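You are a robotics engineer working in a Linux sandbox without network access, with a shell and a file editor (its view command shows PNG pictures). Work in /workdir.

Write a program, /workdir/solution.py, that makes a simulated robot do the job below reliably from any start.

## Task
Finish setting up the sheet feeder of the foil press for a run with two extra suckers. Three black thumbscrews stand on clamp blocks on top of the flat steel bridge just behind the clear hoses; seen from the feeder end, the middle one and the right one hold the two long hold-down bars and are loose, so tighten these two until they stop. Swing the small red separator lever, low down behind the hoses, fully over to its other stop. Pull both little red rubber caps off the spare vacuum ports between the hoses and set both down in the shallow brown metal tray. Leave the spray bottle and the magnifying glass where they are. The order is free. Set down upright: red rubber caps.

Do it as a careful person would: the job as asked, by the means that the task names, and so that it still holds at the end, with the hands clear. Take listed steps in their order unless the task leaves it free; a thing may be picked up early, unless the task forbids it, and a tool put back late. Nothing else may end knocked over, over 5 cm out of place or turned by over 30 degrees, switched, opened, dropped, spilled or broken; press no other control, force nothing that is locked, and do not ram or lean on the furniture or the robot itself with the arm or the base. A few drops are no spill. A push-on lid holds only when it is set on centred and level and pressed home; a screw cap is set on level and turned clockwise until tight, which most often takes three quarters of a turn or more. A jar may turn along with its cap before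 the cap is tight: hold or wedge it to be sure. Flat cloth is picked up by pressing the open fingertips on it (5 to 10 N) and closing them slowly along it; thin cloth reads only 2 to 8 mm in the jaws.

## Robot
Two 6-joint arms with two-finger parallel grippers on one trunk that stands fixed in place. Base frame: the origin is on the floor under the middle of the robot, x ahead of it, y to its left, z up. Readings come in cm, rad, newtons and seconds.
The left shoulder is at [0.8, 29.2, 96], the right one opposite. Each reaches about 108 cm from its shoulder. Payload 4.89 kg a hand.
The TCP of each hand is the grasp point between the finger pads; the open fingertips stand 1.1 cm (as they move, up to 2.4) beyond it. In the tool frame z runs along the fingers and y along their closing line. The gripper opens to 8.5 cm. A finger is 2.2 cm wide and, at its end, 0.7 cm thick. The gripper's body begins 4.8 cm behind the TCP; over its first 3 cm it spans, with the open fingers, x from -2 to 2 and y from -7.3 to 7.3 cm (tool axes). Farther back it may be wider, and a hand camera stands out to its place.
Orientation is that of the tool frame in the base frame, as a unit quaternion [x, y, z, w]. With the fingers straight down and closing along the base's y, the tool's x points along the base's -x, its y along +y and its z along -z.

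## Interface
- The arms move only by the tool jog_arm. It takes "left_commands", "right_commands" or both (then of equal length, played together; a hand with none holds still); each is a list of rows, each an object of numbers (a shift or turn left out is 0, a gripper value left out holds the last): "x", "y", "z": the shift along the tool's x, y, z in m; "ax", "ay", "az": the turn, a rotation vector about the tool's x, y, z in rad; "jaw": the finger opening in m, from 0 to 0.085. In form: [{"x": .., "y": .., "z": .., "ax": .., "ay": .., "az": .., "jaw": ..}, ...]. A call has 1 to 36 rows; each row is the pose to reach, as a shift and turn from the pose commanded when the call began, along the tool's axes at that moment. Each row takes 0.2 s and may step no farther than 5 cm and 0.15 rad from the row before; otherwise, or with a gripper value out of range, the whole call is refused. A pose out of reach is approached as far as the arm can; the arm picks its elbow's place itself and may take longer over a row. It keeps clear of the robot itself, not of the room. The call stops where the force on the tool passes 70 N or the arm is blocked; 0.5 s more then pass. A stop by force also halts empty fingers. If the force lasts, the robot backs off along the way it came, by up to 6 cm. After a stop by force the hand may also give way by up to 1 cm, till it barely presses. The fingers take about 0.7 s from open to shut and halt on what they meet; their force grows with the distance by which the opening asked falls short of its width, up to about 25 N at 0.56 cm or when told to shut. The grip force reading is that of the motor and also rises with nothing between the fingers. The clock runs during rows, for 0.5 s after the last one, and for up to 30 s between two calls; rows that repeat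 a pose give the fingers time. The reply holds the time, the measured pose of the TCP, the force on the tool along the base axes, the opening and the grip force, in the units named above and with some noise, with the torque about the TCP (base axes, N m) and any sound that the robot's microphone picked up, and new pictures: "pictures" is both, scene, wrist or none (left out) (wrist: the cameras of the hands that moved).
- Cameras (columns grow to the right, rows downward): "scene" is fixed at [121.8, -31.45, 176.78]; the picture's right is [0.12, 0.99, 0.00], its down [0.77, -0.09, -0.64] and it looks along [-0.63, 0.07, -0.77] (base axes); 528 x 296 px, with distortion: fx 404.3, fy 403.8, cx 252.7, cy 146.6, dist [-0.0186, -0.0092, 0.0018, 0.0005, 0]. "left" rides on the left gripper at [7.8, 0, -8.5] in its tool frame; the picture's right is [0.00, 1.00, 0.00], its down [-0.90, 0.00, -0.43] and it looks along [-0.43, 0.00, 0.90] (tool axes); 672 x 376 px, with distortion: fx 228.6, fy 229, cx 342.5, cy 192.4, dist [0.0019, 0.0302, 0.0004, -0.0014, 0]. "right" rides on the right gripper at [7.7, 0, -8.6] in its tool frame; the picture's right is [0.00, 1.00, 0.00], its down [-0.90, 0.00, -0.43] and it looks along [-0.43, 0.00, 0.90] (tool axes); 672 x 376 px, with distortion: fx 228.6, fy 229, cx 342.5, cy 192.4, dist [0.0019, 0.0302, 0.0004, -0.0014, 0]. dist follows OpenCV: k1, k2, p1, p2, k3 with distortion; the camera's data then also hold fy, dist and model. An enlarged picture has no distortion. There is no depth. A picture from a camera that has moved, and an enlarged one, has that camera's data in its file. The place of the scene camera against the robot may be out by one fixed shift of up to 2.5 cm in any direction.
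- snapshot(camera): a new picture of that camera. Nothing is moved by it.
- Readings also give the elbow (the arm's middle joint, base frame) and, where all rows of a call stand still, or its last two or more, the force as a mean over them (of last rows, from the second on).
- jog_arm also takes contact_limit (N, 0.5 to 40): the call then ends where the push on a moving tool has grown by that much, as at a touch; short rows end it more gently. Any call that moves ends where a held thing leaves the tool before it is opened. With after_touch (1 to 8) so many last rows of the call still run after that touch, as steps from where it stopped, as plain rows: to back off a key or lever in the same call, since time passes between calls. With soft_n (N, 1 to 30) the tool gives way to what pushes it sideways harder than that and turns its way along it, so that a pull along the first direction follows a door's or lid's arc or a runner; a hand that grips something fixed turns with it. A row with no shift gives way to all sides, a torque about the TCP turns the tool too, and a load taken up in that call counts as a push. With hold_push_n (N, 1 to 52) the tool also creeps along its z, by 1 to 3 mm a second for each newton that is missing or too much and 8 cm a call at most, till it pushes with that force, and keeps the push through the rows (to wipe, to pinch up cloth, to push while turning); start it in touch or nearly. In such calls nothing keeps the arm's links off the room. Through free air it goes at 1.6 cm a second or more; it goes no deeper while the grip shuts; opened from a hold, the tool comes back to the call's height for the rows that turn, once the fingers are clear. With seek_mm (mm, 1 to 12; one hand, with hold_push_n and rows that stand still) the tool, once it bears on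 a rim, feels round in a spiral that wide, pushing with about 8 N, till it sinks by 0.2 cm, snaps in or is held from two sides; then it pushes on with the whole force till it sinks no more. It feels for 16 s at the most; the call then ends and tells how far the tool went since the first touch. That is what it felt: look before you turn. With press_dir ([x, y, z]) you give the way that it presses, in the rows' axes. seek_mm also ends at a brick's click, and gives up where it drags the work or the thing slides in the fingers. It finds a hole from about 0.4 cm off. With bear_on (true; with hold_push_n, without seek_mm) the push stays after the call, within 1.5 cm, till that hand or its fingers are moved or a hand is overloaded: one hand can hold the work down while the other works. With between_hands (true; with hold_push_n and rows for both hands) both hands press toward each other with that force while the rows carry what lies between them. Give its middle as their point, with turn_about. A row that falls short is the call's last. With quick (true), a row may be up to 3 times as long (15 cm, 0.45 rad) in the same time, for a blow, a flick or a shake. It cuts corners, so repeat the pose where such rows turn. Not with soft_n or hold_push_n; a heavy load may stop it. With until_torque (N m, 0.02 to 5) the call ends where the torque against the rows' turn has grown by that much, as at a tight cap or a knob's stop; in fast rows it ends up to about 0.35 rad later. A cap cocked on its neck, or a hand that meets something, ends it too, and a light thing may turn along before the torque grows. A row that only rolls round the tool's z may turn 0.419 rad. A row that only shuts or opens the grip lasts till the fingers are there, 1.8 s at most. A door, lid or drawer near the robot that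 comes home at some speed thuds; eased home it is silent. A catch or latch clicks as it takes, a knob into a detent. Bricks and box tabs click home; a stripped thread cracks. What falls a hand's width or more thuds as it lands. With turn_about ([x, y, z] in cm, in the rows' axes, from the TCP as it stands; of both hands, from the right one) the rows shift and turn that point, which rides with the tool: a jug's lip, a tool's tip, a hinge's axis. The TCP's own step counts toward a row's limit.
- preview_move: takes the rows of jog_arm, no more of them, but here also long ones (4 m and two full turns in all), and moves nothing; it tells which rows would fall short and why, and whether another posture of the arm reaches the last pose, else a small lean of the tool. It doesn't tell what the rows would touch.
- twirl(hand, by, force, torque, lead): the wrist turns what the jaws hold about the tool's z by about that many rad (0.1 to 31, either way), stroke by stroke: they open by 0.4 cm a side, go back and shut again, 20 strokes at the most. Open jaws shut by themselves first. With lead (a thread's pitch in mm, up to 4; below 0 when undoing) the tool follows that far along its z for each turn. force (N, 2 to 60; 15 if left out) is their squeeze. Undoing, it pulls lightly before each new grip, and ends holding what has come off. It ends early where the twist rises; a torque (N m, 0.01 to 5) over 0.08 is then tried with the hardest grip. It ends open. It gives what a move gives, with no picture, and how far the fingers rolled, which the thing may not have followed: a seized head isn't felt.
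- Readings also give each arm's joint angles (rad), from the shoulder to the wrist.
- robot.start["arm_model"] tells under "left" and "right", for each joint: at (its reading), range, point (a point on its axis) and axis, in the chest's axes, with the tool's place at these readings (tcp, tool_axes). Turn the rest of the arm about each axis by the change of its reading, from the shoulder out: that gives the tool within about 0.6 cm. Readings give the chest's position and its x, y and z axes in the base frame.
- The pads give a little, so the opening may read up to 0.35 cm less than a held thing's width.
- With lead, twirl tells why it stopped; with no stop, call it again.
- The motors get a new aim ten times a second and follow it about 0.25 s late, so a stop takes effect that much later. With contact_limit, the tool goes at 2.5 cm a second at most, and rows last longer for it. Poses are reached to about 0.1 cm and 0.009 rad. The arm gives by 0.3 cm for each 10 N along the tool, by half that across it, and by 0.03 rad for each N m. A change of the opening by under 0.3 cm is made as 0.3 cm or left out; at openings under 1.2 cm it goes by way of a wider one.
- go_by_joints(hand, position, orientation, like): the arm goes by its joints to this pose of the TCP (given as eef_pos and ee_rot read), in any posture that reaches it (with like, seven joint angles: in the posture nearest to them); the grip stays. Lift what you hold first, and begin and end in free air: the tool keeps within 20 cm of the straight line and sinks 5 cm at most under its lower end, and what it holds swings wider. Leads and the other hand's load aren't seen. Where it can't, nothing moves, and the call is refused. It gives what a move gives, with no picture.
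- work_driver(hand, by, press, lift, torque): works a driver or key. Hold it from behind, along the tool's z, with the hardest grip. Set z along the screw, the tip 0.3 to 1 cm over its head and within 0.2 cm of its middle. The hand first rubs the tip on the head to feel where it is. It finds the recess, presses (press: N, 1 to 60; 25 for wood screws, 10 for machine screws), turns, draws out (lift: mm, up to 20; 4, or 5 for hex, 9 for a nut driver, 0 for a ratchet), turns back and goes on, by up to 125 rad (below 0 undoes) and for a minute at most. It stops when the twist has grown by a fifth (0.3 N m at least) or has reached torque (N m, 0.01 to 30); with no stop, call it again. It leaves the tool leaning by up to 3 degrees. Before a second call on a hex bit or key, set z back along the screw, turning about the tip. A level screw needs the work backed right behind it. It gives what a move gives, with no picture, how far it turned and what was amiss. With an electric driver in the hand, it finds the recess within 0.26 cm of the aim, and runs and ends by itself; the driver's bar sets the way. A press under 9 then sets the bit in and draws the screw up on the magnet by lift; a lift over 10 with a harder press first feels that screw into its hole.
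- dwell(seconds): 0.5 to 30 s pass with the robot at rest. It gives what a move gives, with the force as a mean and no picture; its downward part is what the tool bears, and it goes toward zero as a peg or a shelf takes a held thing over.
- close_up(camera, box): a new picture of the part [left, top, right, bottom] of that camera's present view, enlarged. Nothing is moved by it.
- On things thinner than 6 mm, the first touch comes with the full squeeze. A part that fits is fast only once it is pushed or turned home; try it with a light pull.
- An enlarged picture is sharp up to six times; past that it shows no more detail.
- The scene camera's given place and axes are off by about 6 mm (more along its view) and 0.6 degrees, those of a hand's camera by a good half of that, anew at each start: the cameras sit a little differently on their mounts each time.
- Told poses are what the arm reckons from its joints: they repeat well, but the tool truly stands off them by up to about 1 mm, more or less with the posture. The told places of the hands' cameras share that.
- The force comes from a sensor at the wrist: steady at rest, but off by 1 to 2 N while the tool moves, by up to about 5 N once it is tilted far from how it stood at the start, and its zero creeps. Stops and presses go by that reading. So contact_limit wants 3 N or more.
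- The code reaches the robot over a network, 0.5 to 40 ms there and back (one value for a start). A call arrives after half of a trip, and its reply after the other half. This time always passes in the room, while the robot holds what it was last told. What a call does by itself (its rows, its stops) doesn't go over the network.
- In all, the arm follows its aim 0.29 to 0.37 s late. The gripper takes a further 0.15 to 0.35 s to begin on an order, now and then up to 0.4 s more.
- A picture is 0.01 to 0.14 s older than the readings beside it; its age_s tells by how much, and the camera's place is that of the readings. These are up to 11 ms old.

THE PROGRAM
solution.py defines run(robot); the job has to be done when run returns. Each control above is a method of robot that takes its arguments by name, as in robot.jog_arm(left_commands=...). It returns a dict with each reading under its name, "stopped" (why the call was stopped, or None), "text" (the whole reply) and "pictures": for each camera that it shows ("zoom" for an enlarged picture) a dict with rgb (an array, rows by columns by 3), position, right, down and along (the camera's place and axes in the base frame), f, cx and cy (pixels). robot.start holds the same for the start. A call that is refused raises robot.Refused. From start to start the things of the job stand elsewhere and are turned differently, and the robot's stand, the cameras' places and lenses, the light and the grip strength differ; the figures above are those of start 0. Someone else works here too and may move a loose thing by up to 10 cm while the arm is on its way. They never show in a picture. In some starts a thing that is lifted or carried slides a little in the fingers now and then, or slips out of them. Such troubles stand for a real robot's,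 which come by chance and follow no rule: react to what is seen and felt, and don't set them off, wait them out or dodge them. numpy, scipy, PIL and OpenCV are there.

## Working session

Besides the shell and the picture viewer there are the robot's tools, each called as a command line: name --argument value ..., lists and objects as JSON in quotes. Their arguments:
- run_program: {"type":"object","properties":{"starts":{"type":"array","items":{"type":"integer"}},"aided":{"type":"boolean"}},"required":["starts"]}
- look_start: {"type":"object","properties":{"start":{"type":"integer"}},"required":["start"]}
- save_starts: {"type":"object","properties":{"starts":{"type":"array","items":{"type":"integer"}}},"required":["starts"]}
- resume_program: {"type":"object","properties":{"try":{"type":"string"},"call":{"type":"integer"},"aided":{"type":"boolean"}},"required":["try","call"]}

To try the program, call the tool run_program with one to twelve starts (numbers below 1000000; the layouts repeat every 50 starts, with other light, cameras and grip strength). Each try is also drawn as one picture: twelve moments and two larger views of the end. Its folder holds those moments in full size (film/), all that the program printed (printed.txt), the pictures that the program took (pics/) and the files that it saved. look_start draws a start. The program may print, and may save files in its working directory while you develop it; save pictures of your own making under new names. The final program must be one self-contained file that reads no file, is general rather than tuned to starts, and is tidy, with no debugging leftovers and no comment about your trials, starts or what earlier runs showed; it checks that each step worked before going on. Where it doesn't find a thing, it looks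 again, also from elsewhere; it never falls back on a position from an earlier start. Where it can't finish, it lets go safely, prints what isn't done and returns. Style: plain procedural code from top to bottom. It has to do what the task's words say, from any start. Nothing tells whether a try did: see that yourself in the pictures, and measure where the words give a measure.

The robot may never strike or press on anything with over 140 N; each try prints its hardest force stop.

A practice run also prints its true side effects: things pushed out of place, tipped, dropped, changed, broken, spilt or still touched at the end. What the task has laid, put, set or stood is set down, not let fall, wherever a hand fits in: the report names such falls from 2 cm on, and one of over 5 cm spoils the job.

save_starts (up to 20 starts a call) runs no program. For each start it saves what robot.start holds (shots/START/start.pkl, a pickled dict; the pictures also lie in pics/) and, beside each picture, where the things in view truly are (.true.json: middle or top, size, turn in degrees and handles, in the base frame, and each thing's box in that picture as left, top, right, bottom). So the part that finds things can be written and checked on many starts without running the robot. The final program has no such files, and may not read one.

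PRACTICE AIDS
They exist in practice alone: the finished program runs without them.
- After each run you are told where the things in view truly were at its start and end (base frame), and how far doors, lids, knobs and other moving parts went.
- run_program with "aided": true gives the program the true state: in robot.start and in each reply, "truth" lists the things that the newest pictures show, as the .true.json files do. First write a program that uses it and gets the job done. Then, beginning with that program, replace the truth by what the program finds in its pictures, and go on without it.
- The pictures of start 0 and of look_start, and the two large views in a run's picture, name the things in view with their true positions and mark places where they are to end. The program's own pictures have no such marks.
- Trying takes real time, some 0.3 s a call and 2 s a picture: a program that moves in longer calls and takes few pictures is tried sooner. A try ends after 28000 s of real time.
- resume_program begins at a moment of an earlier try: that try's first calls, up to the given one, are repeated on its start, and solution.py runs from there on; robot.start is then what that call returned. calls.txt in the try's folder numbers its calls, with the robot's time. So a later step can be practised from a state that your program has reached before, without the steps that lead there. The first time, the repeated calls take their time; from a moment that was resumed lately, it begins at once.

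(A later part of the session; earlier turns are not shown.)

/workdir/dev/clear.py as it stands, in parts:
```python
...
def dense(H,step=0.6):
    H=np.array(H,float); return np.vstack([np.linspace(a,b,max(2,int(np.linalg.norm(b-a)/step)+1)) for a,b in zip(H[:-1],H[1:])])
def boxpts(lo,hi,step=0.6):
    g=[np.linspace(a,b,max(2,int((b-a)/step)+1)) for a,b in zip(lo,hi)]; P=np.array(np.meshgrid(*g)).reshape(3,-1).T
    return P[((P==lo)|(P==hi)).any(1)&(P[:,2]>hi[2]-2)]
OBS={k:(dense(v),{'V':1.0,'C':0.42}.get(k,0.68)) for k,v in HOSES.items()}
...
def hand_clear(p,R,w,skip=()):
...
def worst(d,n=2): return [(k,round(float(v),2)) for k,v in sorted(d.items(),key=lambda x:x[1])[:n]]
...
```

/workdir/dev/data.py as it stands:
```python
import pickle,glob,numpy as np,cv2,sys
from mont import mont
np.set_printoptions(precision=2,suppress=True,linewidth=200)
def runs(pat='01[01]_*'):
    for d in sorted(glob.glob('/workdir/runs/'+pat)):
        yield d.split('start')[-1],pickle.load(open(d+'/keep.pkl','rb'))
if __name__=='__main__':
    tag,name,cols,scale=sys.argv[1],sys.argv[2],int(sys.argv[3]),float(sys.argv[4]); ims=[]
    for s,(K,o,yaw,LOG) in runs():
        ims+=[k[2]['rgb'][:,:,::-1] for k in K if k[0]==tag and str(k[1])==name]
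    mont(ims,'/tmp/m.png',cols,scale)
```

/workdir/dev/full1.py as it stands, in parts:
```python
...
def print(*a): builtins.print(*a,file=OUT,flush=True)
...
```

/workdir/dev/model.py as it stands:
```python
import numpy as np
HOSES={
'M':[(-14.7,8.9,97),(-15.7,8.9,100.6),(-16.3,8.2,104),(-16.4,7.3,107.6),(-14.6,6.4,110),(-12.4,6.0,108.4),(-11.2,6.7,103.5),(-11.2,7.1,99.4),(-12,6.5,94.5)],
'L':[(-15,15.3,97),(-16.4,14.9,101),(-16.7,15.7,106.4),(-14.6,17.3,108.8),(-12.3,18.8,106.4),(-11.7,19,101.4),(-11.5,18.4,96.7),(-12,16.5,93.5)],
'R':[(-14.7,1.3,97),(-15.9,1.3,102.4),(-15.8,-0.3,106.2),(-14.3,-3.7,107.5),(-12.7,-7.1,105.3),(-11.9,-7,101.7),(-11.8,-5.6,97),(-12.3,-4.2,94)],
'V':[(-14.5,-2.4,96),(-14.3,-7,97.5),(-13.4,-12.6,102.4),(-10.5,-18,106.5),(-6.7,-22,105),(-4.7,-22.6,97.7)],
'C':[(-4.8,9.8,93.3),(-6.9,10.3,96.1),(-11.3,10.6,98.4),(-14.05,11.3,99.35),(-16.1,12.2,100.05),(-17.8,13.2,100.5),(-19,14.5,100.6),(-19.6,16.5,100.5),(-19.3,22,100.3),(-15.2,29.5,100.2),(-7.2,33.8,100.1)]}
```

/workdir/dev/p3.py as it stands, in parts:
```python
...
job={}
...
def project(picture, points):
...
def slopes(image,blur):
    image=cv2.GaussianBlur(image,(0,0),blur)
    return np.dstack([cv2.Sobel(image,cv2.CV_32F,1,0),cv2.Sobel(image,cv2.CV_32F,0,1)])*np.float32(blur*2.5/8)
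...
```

View /tmp/m.png

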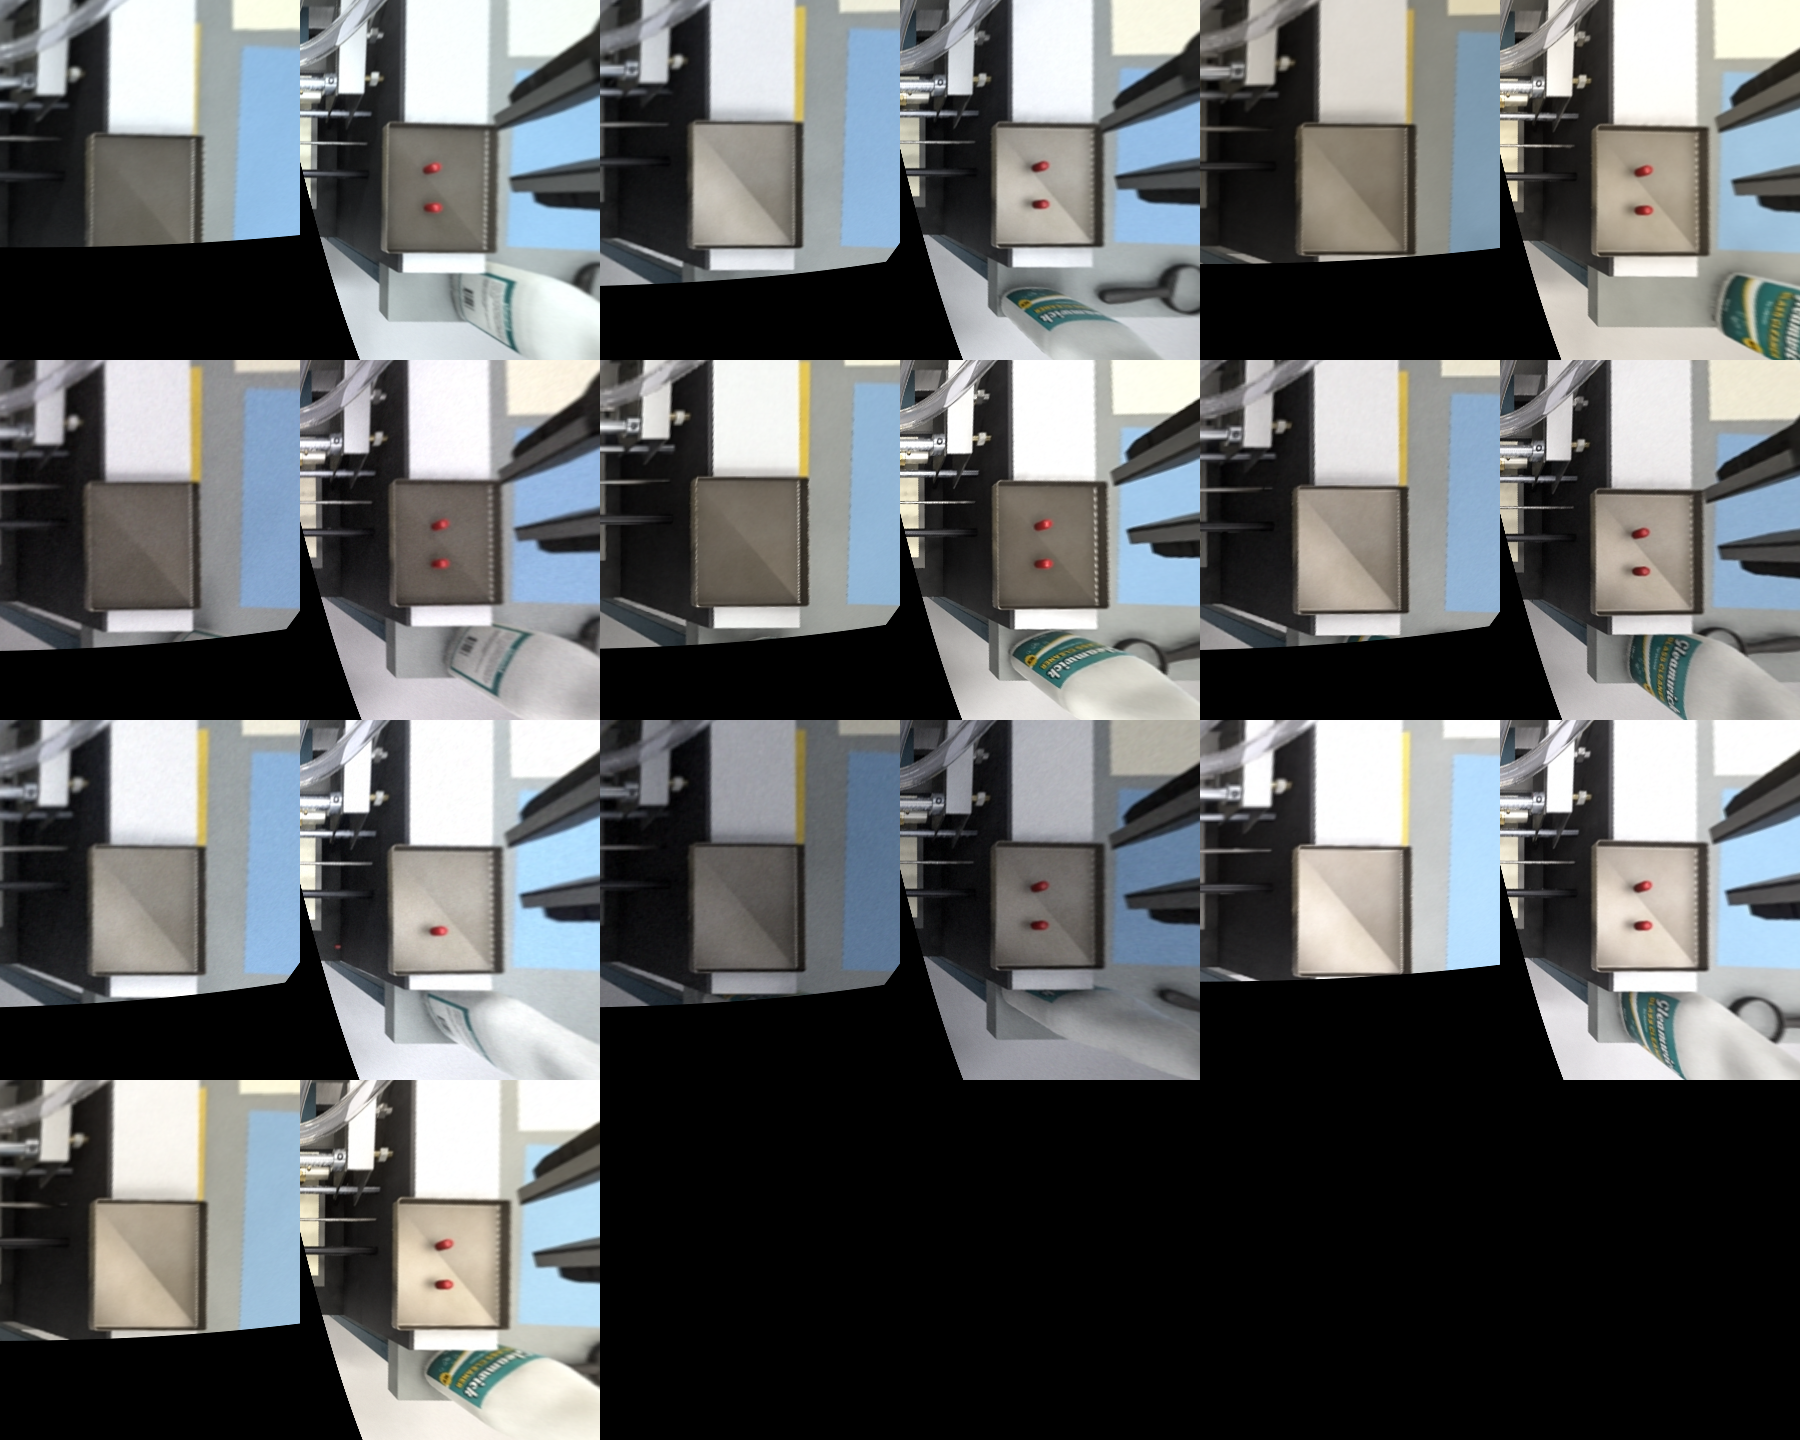

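```bash
cd /workdir/dev; cat > g1.py <<'EOF'
from clear import *
from scipy.spatial.transform import Rotation
def turn(a,d): return Rotation.from_euler(a,d,degrees=True).as_matrix()
D=np.diag([-1.,1,-1])
OBS['C']=(dense(HOSES['C'],0.15),0.42); OBS['block']=(boxpts((-17.9,6.2,95),(-13.3,8.4,97.5),.25),0); OBS['rod']=(dense([(-17,-10,95.9),(-17,24,95.9)],.2),0.6); OBS['mani']=(dense([(-14.5,-2,96),(-14.5,16.5,96)],.2),0.9)
for k in('bridge','clampR','clampL','knobR','knobL','console','bottle'): del OBS[k]
for name,c,yaws in(('right',(-15.6,4.75,98.2),(-10,0,10)),('left',(-15.6,11.9,98.2),(0,10,20,30))):
    c=np.array(c)
    for cx,cz in((-.3,-.5),(-.1,-.58),(0.1,-.58)):
        res=[]
        for pitch in(15,20,25,30,35,42,50,55):
            for yaw in yaws:
                A=turn('y',-21)@turn('z',yaw); R=A@turn('y',-pitch)@D; p=c+A@[cx,0,cz]-R@[1.1,0,2.4]
                a=worst(hand_clear(p,R,1.7),1)[0]; b=worst(hand_clear(p+0.9*A[:,2],R,1.0),1)[0]
                res.append((min(a[1],b[1]+.2),pitch,yaw,a,b))
        res.sort(reverse=True); print(name,cx,cz)
        for r in res[:4]: print('   ',*r[1:])
EOF
python g1.py; grep -h -B1 -A2 "pop" ../runs/011_start{109,156,203}/log.txt | cut -c1-150
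```

```text
right -0.3 -0.5
    55 0 (('block', 'finger'), 0.16) (('screw', 'finger'), 0.91)
    50 0 (('screw', 'finger'), 0.16) (('screw', 'finger'), 0.91)
    42 0 (('screw', 'finger'), 0.15) (('screw', 'finger'), 0.91)
    35 0 (('screw', 'finger'), 0.14) (('screw', 'finger'), 0.91)
right -0.1 -0.58
    35 10 (('block', 'finger'), 0.1) (('R', 'finger'), 0.88)
    55 0 (('screw', 'finger'), 0.08) (('screw', 'finger'), 0.82)
    50 0 (('screw', 'finger'), 0.08) (('screw', 'finger'), 0.82)
    42 10 (('block', 'finger'), 0.08) (('screw', 'finger'), 0.88)
right 0.1 -0.58
    35 -10 (('screw', 'finger'), 0.15) (('M', 'finger'), 0.49)
    42 -10 (('screw', 'finger'), 0.13) (('screw', 'finger'), 0.86)
    50 -10 (('screw', 'finger'), 0.12) (('screw', 'finger'), 0.86)
    55 10 (('screw', 'finger'), 0.1) (('screw', 'finger'), 0.82)
left -0.3 -0.5
    55 20 (('C', 'finger'), -0.19) (('C', 'finger'), -0.79)
    50 20 (('C', 'finger'), -0.33) (('C', 'finger'), -0.79)
    55 10 (('C', 'finger'), -0.27) (('C', 'finger'), -0.8)
    55 0 (('C', 'finger'), -0.47) (('C', 'finger'), -0.8)
left -0.1 -0.58
    55 20 (('C', 'finger'), -0.26) (('C', 'finger'), -0.79)
    50 20 (('C', 'finger'), -0.4) (('C', 'finger'), -0.79)
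    55 10 (('C', 'finger'), -0.32) (('C', 'finger'), -0.8)
    50 10 (('C', 'finger'), -0.5) (('C', 'finger'), -0.8)
left 0.1 -0.58
    55 20 (('C', 'finger'), -0.35) (('C', 'finger'), -0.79)
    50 20 (('C', 'finger'), -0.52) (('C', 'finger'), -0.79)
    55 10 (('C', 'finger'), -0.43) (('C', 'finger'), -0.8)
    55 30 (('C', 'finger'), -0.49) (('C', 'finger'), -0.81)
at      t137.0 at [-17.39   4.74  99.69] err [-0.05 -0.01 -0.01] F [ 0.   0.4 -2.8] T [ 0.   -0.28 -0.04] w 1.8 0.1
grip    t138.5 at [-17.39   4.74  99.69] err [0. 0. 0.] F [-0.2  0.5 -2.6] T [ 0.01 -0.28 -0.06] w 1.04 31.8 heard: pop
pull    t141.0 at [-17.96   4.75 101.21] err [-0.05  0.    0.02] F [ 0.7 -0.2 -2.6] T [ 0.05 -0.21  0.03] w 1.04 31.5
out     t142.6 at [-22.89   4.72 101.18] err [-0.04 -0.03 -0.01] F [ 1.1  0.2 -1.6] T [ 0.01 -0.05 -0.04] w 1.04 31.7
--
grip    t173.6 at [-17.29  11.51  99.75] err [0. 0. 0.] F [ 0.4 -0.2 -1.2] T [ 0.08 -0.02  0.1 ] w 1.09 30.7
pull    t176.0 at [-17.78  11.45 101.22] err [ 0.07 -0.08  0.01] F [ 2.2 -0.3 -4.1] T [ 0.06 -0.11 -0.02] w 1.09 30.3 heard: pop
out     t177.7 at [-22.57  10.01 101.22] err [-0.02 -0.04  0.01] F [ 1.3  0.2 -2.2] T [ 0.08 -0.1   0.03] w 1.09 30.7
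      * left red port cap [-20.8  10.4  99.7] {'tilt': 21, 'yaw': -88.0}
--
at      t134.7 at [-17.31   4.77  99.73] err [0.03 0.02 0.03] F [-3.2  2.3  4. ] T [-0.17  0.28 -0.31] w 1.8 0.0
grip    t136.4 at [-17.3    4.77  99.72] err [0. 0. 0.] F [-2.5  2.1  4.5] T [-0.15  0.4  -0.27] w 1.03 21.1 heard: pop
pull    t138.9 at [-17.89   4.77 101.29] err [0.02 0.02 0.1 ] F [-2.9  2.2  3.8] T [-0.13  0.29 -0.3 ] w 1.03 21.4
out     t140.6 at [-22.82   4.76 101.32] err [0.03 0.01 0.13] F [-3.   2.5  4.2] T [-0.17  0.31 -0.35] w 1.03 20.6
--
at      t170.9 at [-17.35  11.58  99.73] err [-0.07  0.05  0.01] F [-6.9  4.   4.2] T [-0.29  0.22 -0.43] w 1.68 0.1
grip    t172.6 at [-17.29  11.48  99.73] err [0. 0. 0.] F [-4.7  2.1  3.9] T [-0.32  0.21 -0.46] w 1.08 18.7 heard: pop
pull    t175.1 at [-17.84  11.48 101.23] err [ 0.01 -0.05  0.02] F [-3.   2.2  1.9] T [-0.31  0.17 -0.47] w 1.08 18.8
out     t176.8 at [-22.55  10.06 101.24] err [-0.    0.02  0.03] F [-3.   2.3  4. ] T [-0.28  0.3  -0.36] w 1.08 19.1
--
at      t135.2 at [-17.27   4.77  99.75] err [0.07 0.02 0.05] F [-2.1  1.4 -2.8] T [-0.12 -0.54 -0.14] w 1.84 0.1
grip    t136.7 at [-17.36   4.7   99.72] err [0. 0. 0.] F [-2.1  1.2 -2.5] T [-0.1  -0.49 -0.11] w 1.05 21.7 heard: pop
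pull    t139.2 at [-17.93   4.74 101.22] err [-0.02 -0.01  0.03] F [-1.4  0.7 -2.3] T [-0.06 -0.43 -0.05] w 1.05 21.4
out     t140.9 at [-22.85   4.82 101.22] err [0.01 0.07 0.03] F [-1.6  0.6 -2.4] T [-0.06 -0.45 -0.04] w 1.05 21.2
--
grip    t172.0 at [-17.3   11.48  99.68] err [0. 0. 0.] F [-0.9 -0.8 -2.3] T [ 0.01 -0.49 -0.08] w 1.09 21.7
pull    t174.5 at [-17.8   11.54 101.15] err [ 0.05  0.01 -0.06] F [-0.  -0.8 -4.2] T [ 0.06 -0.4   0.01] w 1.09 21.9 heard: pop
out     t176.2 at [-22.56  10.08 101.28] err [-0.02  0.03  0.07] F [-1.5  0.4 -2.1] T [ 0.01 -0.4  -0.05] w 1.09 22.0
      * right red port cap [-28.5 -20.6 100.2] {'tilt': 1, 'yaw': -133.0}
```

```bash
cd /workdir/dev; cat > p6.py <<'EOF'
from p3 import *
import time
from scipy import ndimage
TRAY=(13.0,11.3)
def match_tray(picture,around=(-28,-22)):
    cell=0.2
    steps=np.arange(-24,24,cell)
    grid=np.dstack(np.meshgrid(steps,steps,indexing='ij'))
    rgb=cv2.GaussianBlur(picture['rgb'].astype(np.float32),(0,0),0.8)
    hx,hy=(int(round(s/2/cell)) for s in TRAY)
    best=[]
    for yaw in range(-88,92,4):
        points=np.dstack([grid@turn('z',yaw)[:2,:2].T+around,np.full(grid.shape[:2],100.2)])
        pixels=project(picture,points).clip(-9,9999).astype(np.float32)
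        flat=cv2.remap(rgb,pixels,None,cv2.INTER_LINEAR,borderMode=cv2.BORDER_REPLICATE)+8
        edges=np.abs(slopes(np.log(flat.mean(2)),1.0)); edges/=np.linalg.norm(edges,axis=2,keepdims=True)+0.15
        ends=ndimage.maximum_filter1d(cv2.blur(edges[...,1]-edges[...,0],(2*hy-5,1)),3,0)
        sides=ndimage.maximum_filter1d(cv2.blur(edges[...,0]-edges[...,1],(1,2*hx-5)),3,1)
        rims=np.array([np.roll(ends,hx,0),np.roll(ends,-hx,0),np.roll(sides,hy,1),np.roll(sides,-hy,1)])
        inner=(2*hy-14,2*hx-14)
        brown=cv2.blur(np.clip((flat[...,0]-flat[...,2])/flat.mean(2)/0.05,-1,1),inner)
        score=(rims.mean(0)+rims.min(0))/2-cv2.blur(edges.sum(2),inner)+0.2*brown
        score[:hx]=score[-hx:]=score[:,:hy]=score[:,-hy:]=-1
        at=np.unravel_index(np.argmax(score),score.shape)
        s2=score[np.linalg.norm(points[...,:2]-[-30.6,-21.5],axis=2)>2.5].max()
        best.append((score[at],points[at],yaw,s2,brown[at]))
    b=max(best,key=lambda x:x[0])
    return b[0],b[1],b[2],max(x[3] for x in best),b[4]
if __name__=='__main__':
  for s,(K,o,yaw,LOG) in runs():
    job.update(origin=o,axes=turn('z',yaw),mount=np.zeros(6)); out=[]; t=time.time()
    for tg in ('v0','carry right cap','after left cap','over left cap','set left cap'):
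        pic=[k[2] for k in K if k[0]==tg and k[1] is None][0]
        sc,p,a,s2,br=match_tray(pic); out.append(f'{sc:.2f}/{s2:.2f} b{br:.1f} {p[0]+30.6:.1f},{p[1]+21.5:.1f},{a}')
    print(s,*out,round(time.time()-t,1),sep=' | ')
EOF
python p6.py
```

```text
0 | 0.32/0.32 b1.0 21.1,-14.5,-88 | 0.70/0.38 b1.0 -0.4,1.9,0 | 0.67/0.32 b1.0 -0.2,1.3,0 | 0.12/0.12 b-0.0 -8.6,16.6,4 | 0.44/0.43 b1.0 -0.0,2.1,0 | 5.9
54 | 0.66/0.24 b1.0 0.4,0.9,0 | 0.69/0.23 b1.0 0.2,1.1,0 | 0.61/0.16 b1.0 0.2,0.9,0 | 0.05/0.05 b-0.3 4.8,17.7,0 | 0.36/0.20 b1.0 -0.0,1.3,0 | 6.2
109 | 0.71/0.28 b1.0 -0.0,0.1,0 | 0.76/0.40 b1.0 -0.4,0.7,0 | 0.65/0.40 b1.0 -0.4,0.9,0 | 0.32/0.32 b1.0 -8.2,16.7,-88 | 0.43/0.31 b1.0 -0.2,0.9,0 | 6.5
156 | 0.73/0.29 b1.0 0.2,1.3,0 | 0.69/0.22 b1.0 0.4,1.3,0 | 0.67/0.17 b1.0 0.4,0.7,0 | 0.31/0.31 b1.0 11.7,15.2,-12 | 0.46/0.10 b1.0 0.4,1.1,0 | 7.0
203 | 0.78/0.19 b1.0 0.6,0.5,0 | 0.75/0.34 b1.0 0.2,0.9,0 | 0.71/0.29 b1.0 0.2,0.5,0 | 0.30/0.30 b1.0 15.2,13.8,-12 | 0.49/0.30 b1.0 -0.0,0.9,0 | 6.2
267 | 0.69/0.28 b1.0 -0.2,0.5,0 | 0.67/0.33 b1.0 -0.6,0.9,0 | 0.62/0.27 b1.0 -0.4,0.9,0 | 0.30/0.30 b1.0 4.4,17.7,0 | 0.43/0.26 b1.0 -0.6,1.1,0 | 6.0
321 | 0.70/0.26 b1.0 -0.4,0.7,0 | 0.73/0.23 b1.0 0.2,1.1,0 | 0.69/0.17 b1.0 -0.2,0.9,0 | 0.17/0.12 b1.0 -0.4,1.7,0 | 0.52/0.18 b1.0 -0.2,1.1,0 | 6.5
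388 | 0.67/0.25 b1.0 -0.0,0.7,0 | 0.69/0.34 b1.0 -0.0,0.9,0 | 0.62/0.29 b1.0 0.2,0.7,0 | 0.13/0.05 b1.0 -0.0,1.5,0 | 0.45/0.07 b1.0 0.2,0.9,0 | 6.0
419 | 0.70/0.12 b1.0 -0.0,0.5,0 | 0.74/0.14 b1.0 0.2,0.9,0 | 0.63/0.09 b1.0 -0.2,0.9,0 | 0.31/0.31 b1.0 4.6,17.7,0 | 0.45/0.30 b1.0 0.2,0.7,0 | 6.8
58 | 0.68/0.27 b1.0 0.4,0.9,0 | 0.74/0.25 b1.0 -0.0,0.7,0 | 0.63/0.25 b1.0 -0.0,0.7,0 | 0.30/0.30 b1.0 4.8,17.7,0 | 0.34/0.30 b1.0 0.4,-0.1,0 | 6.1
```

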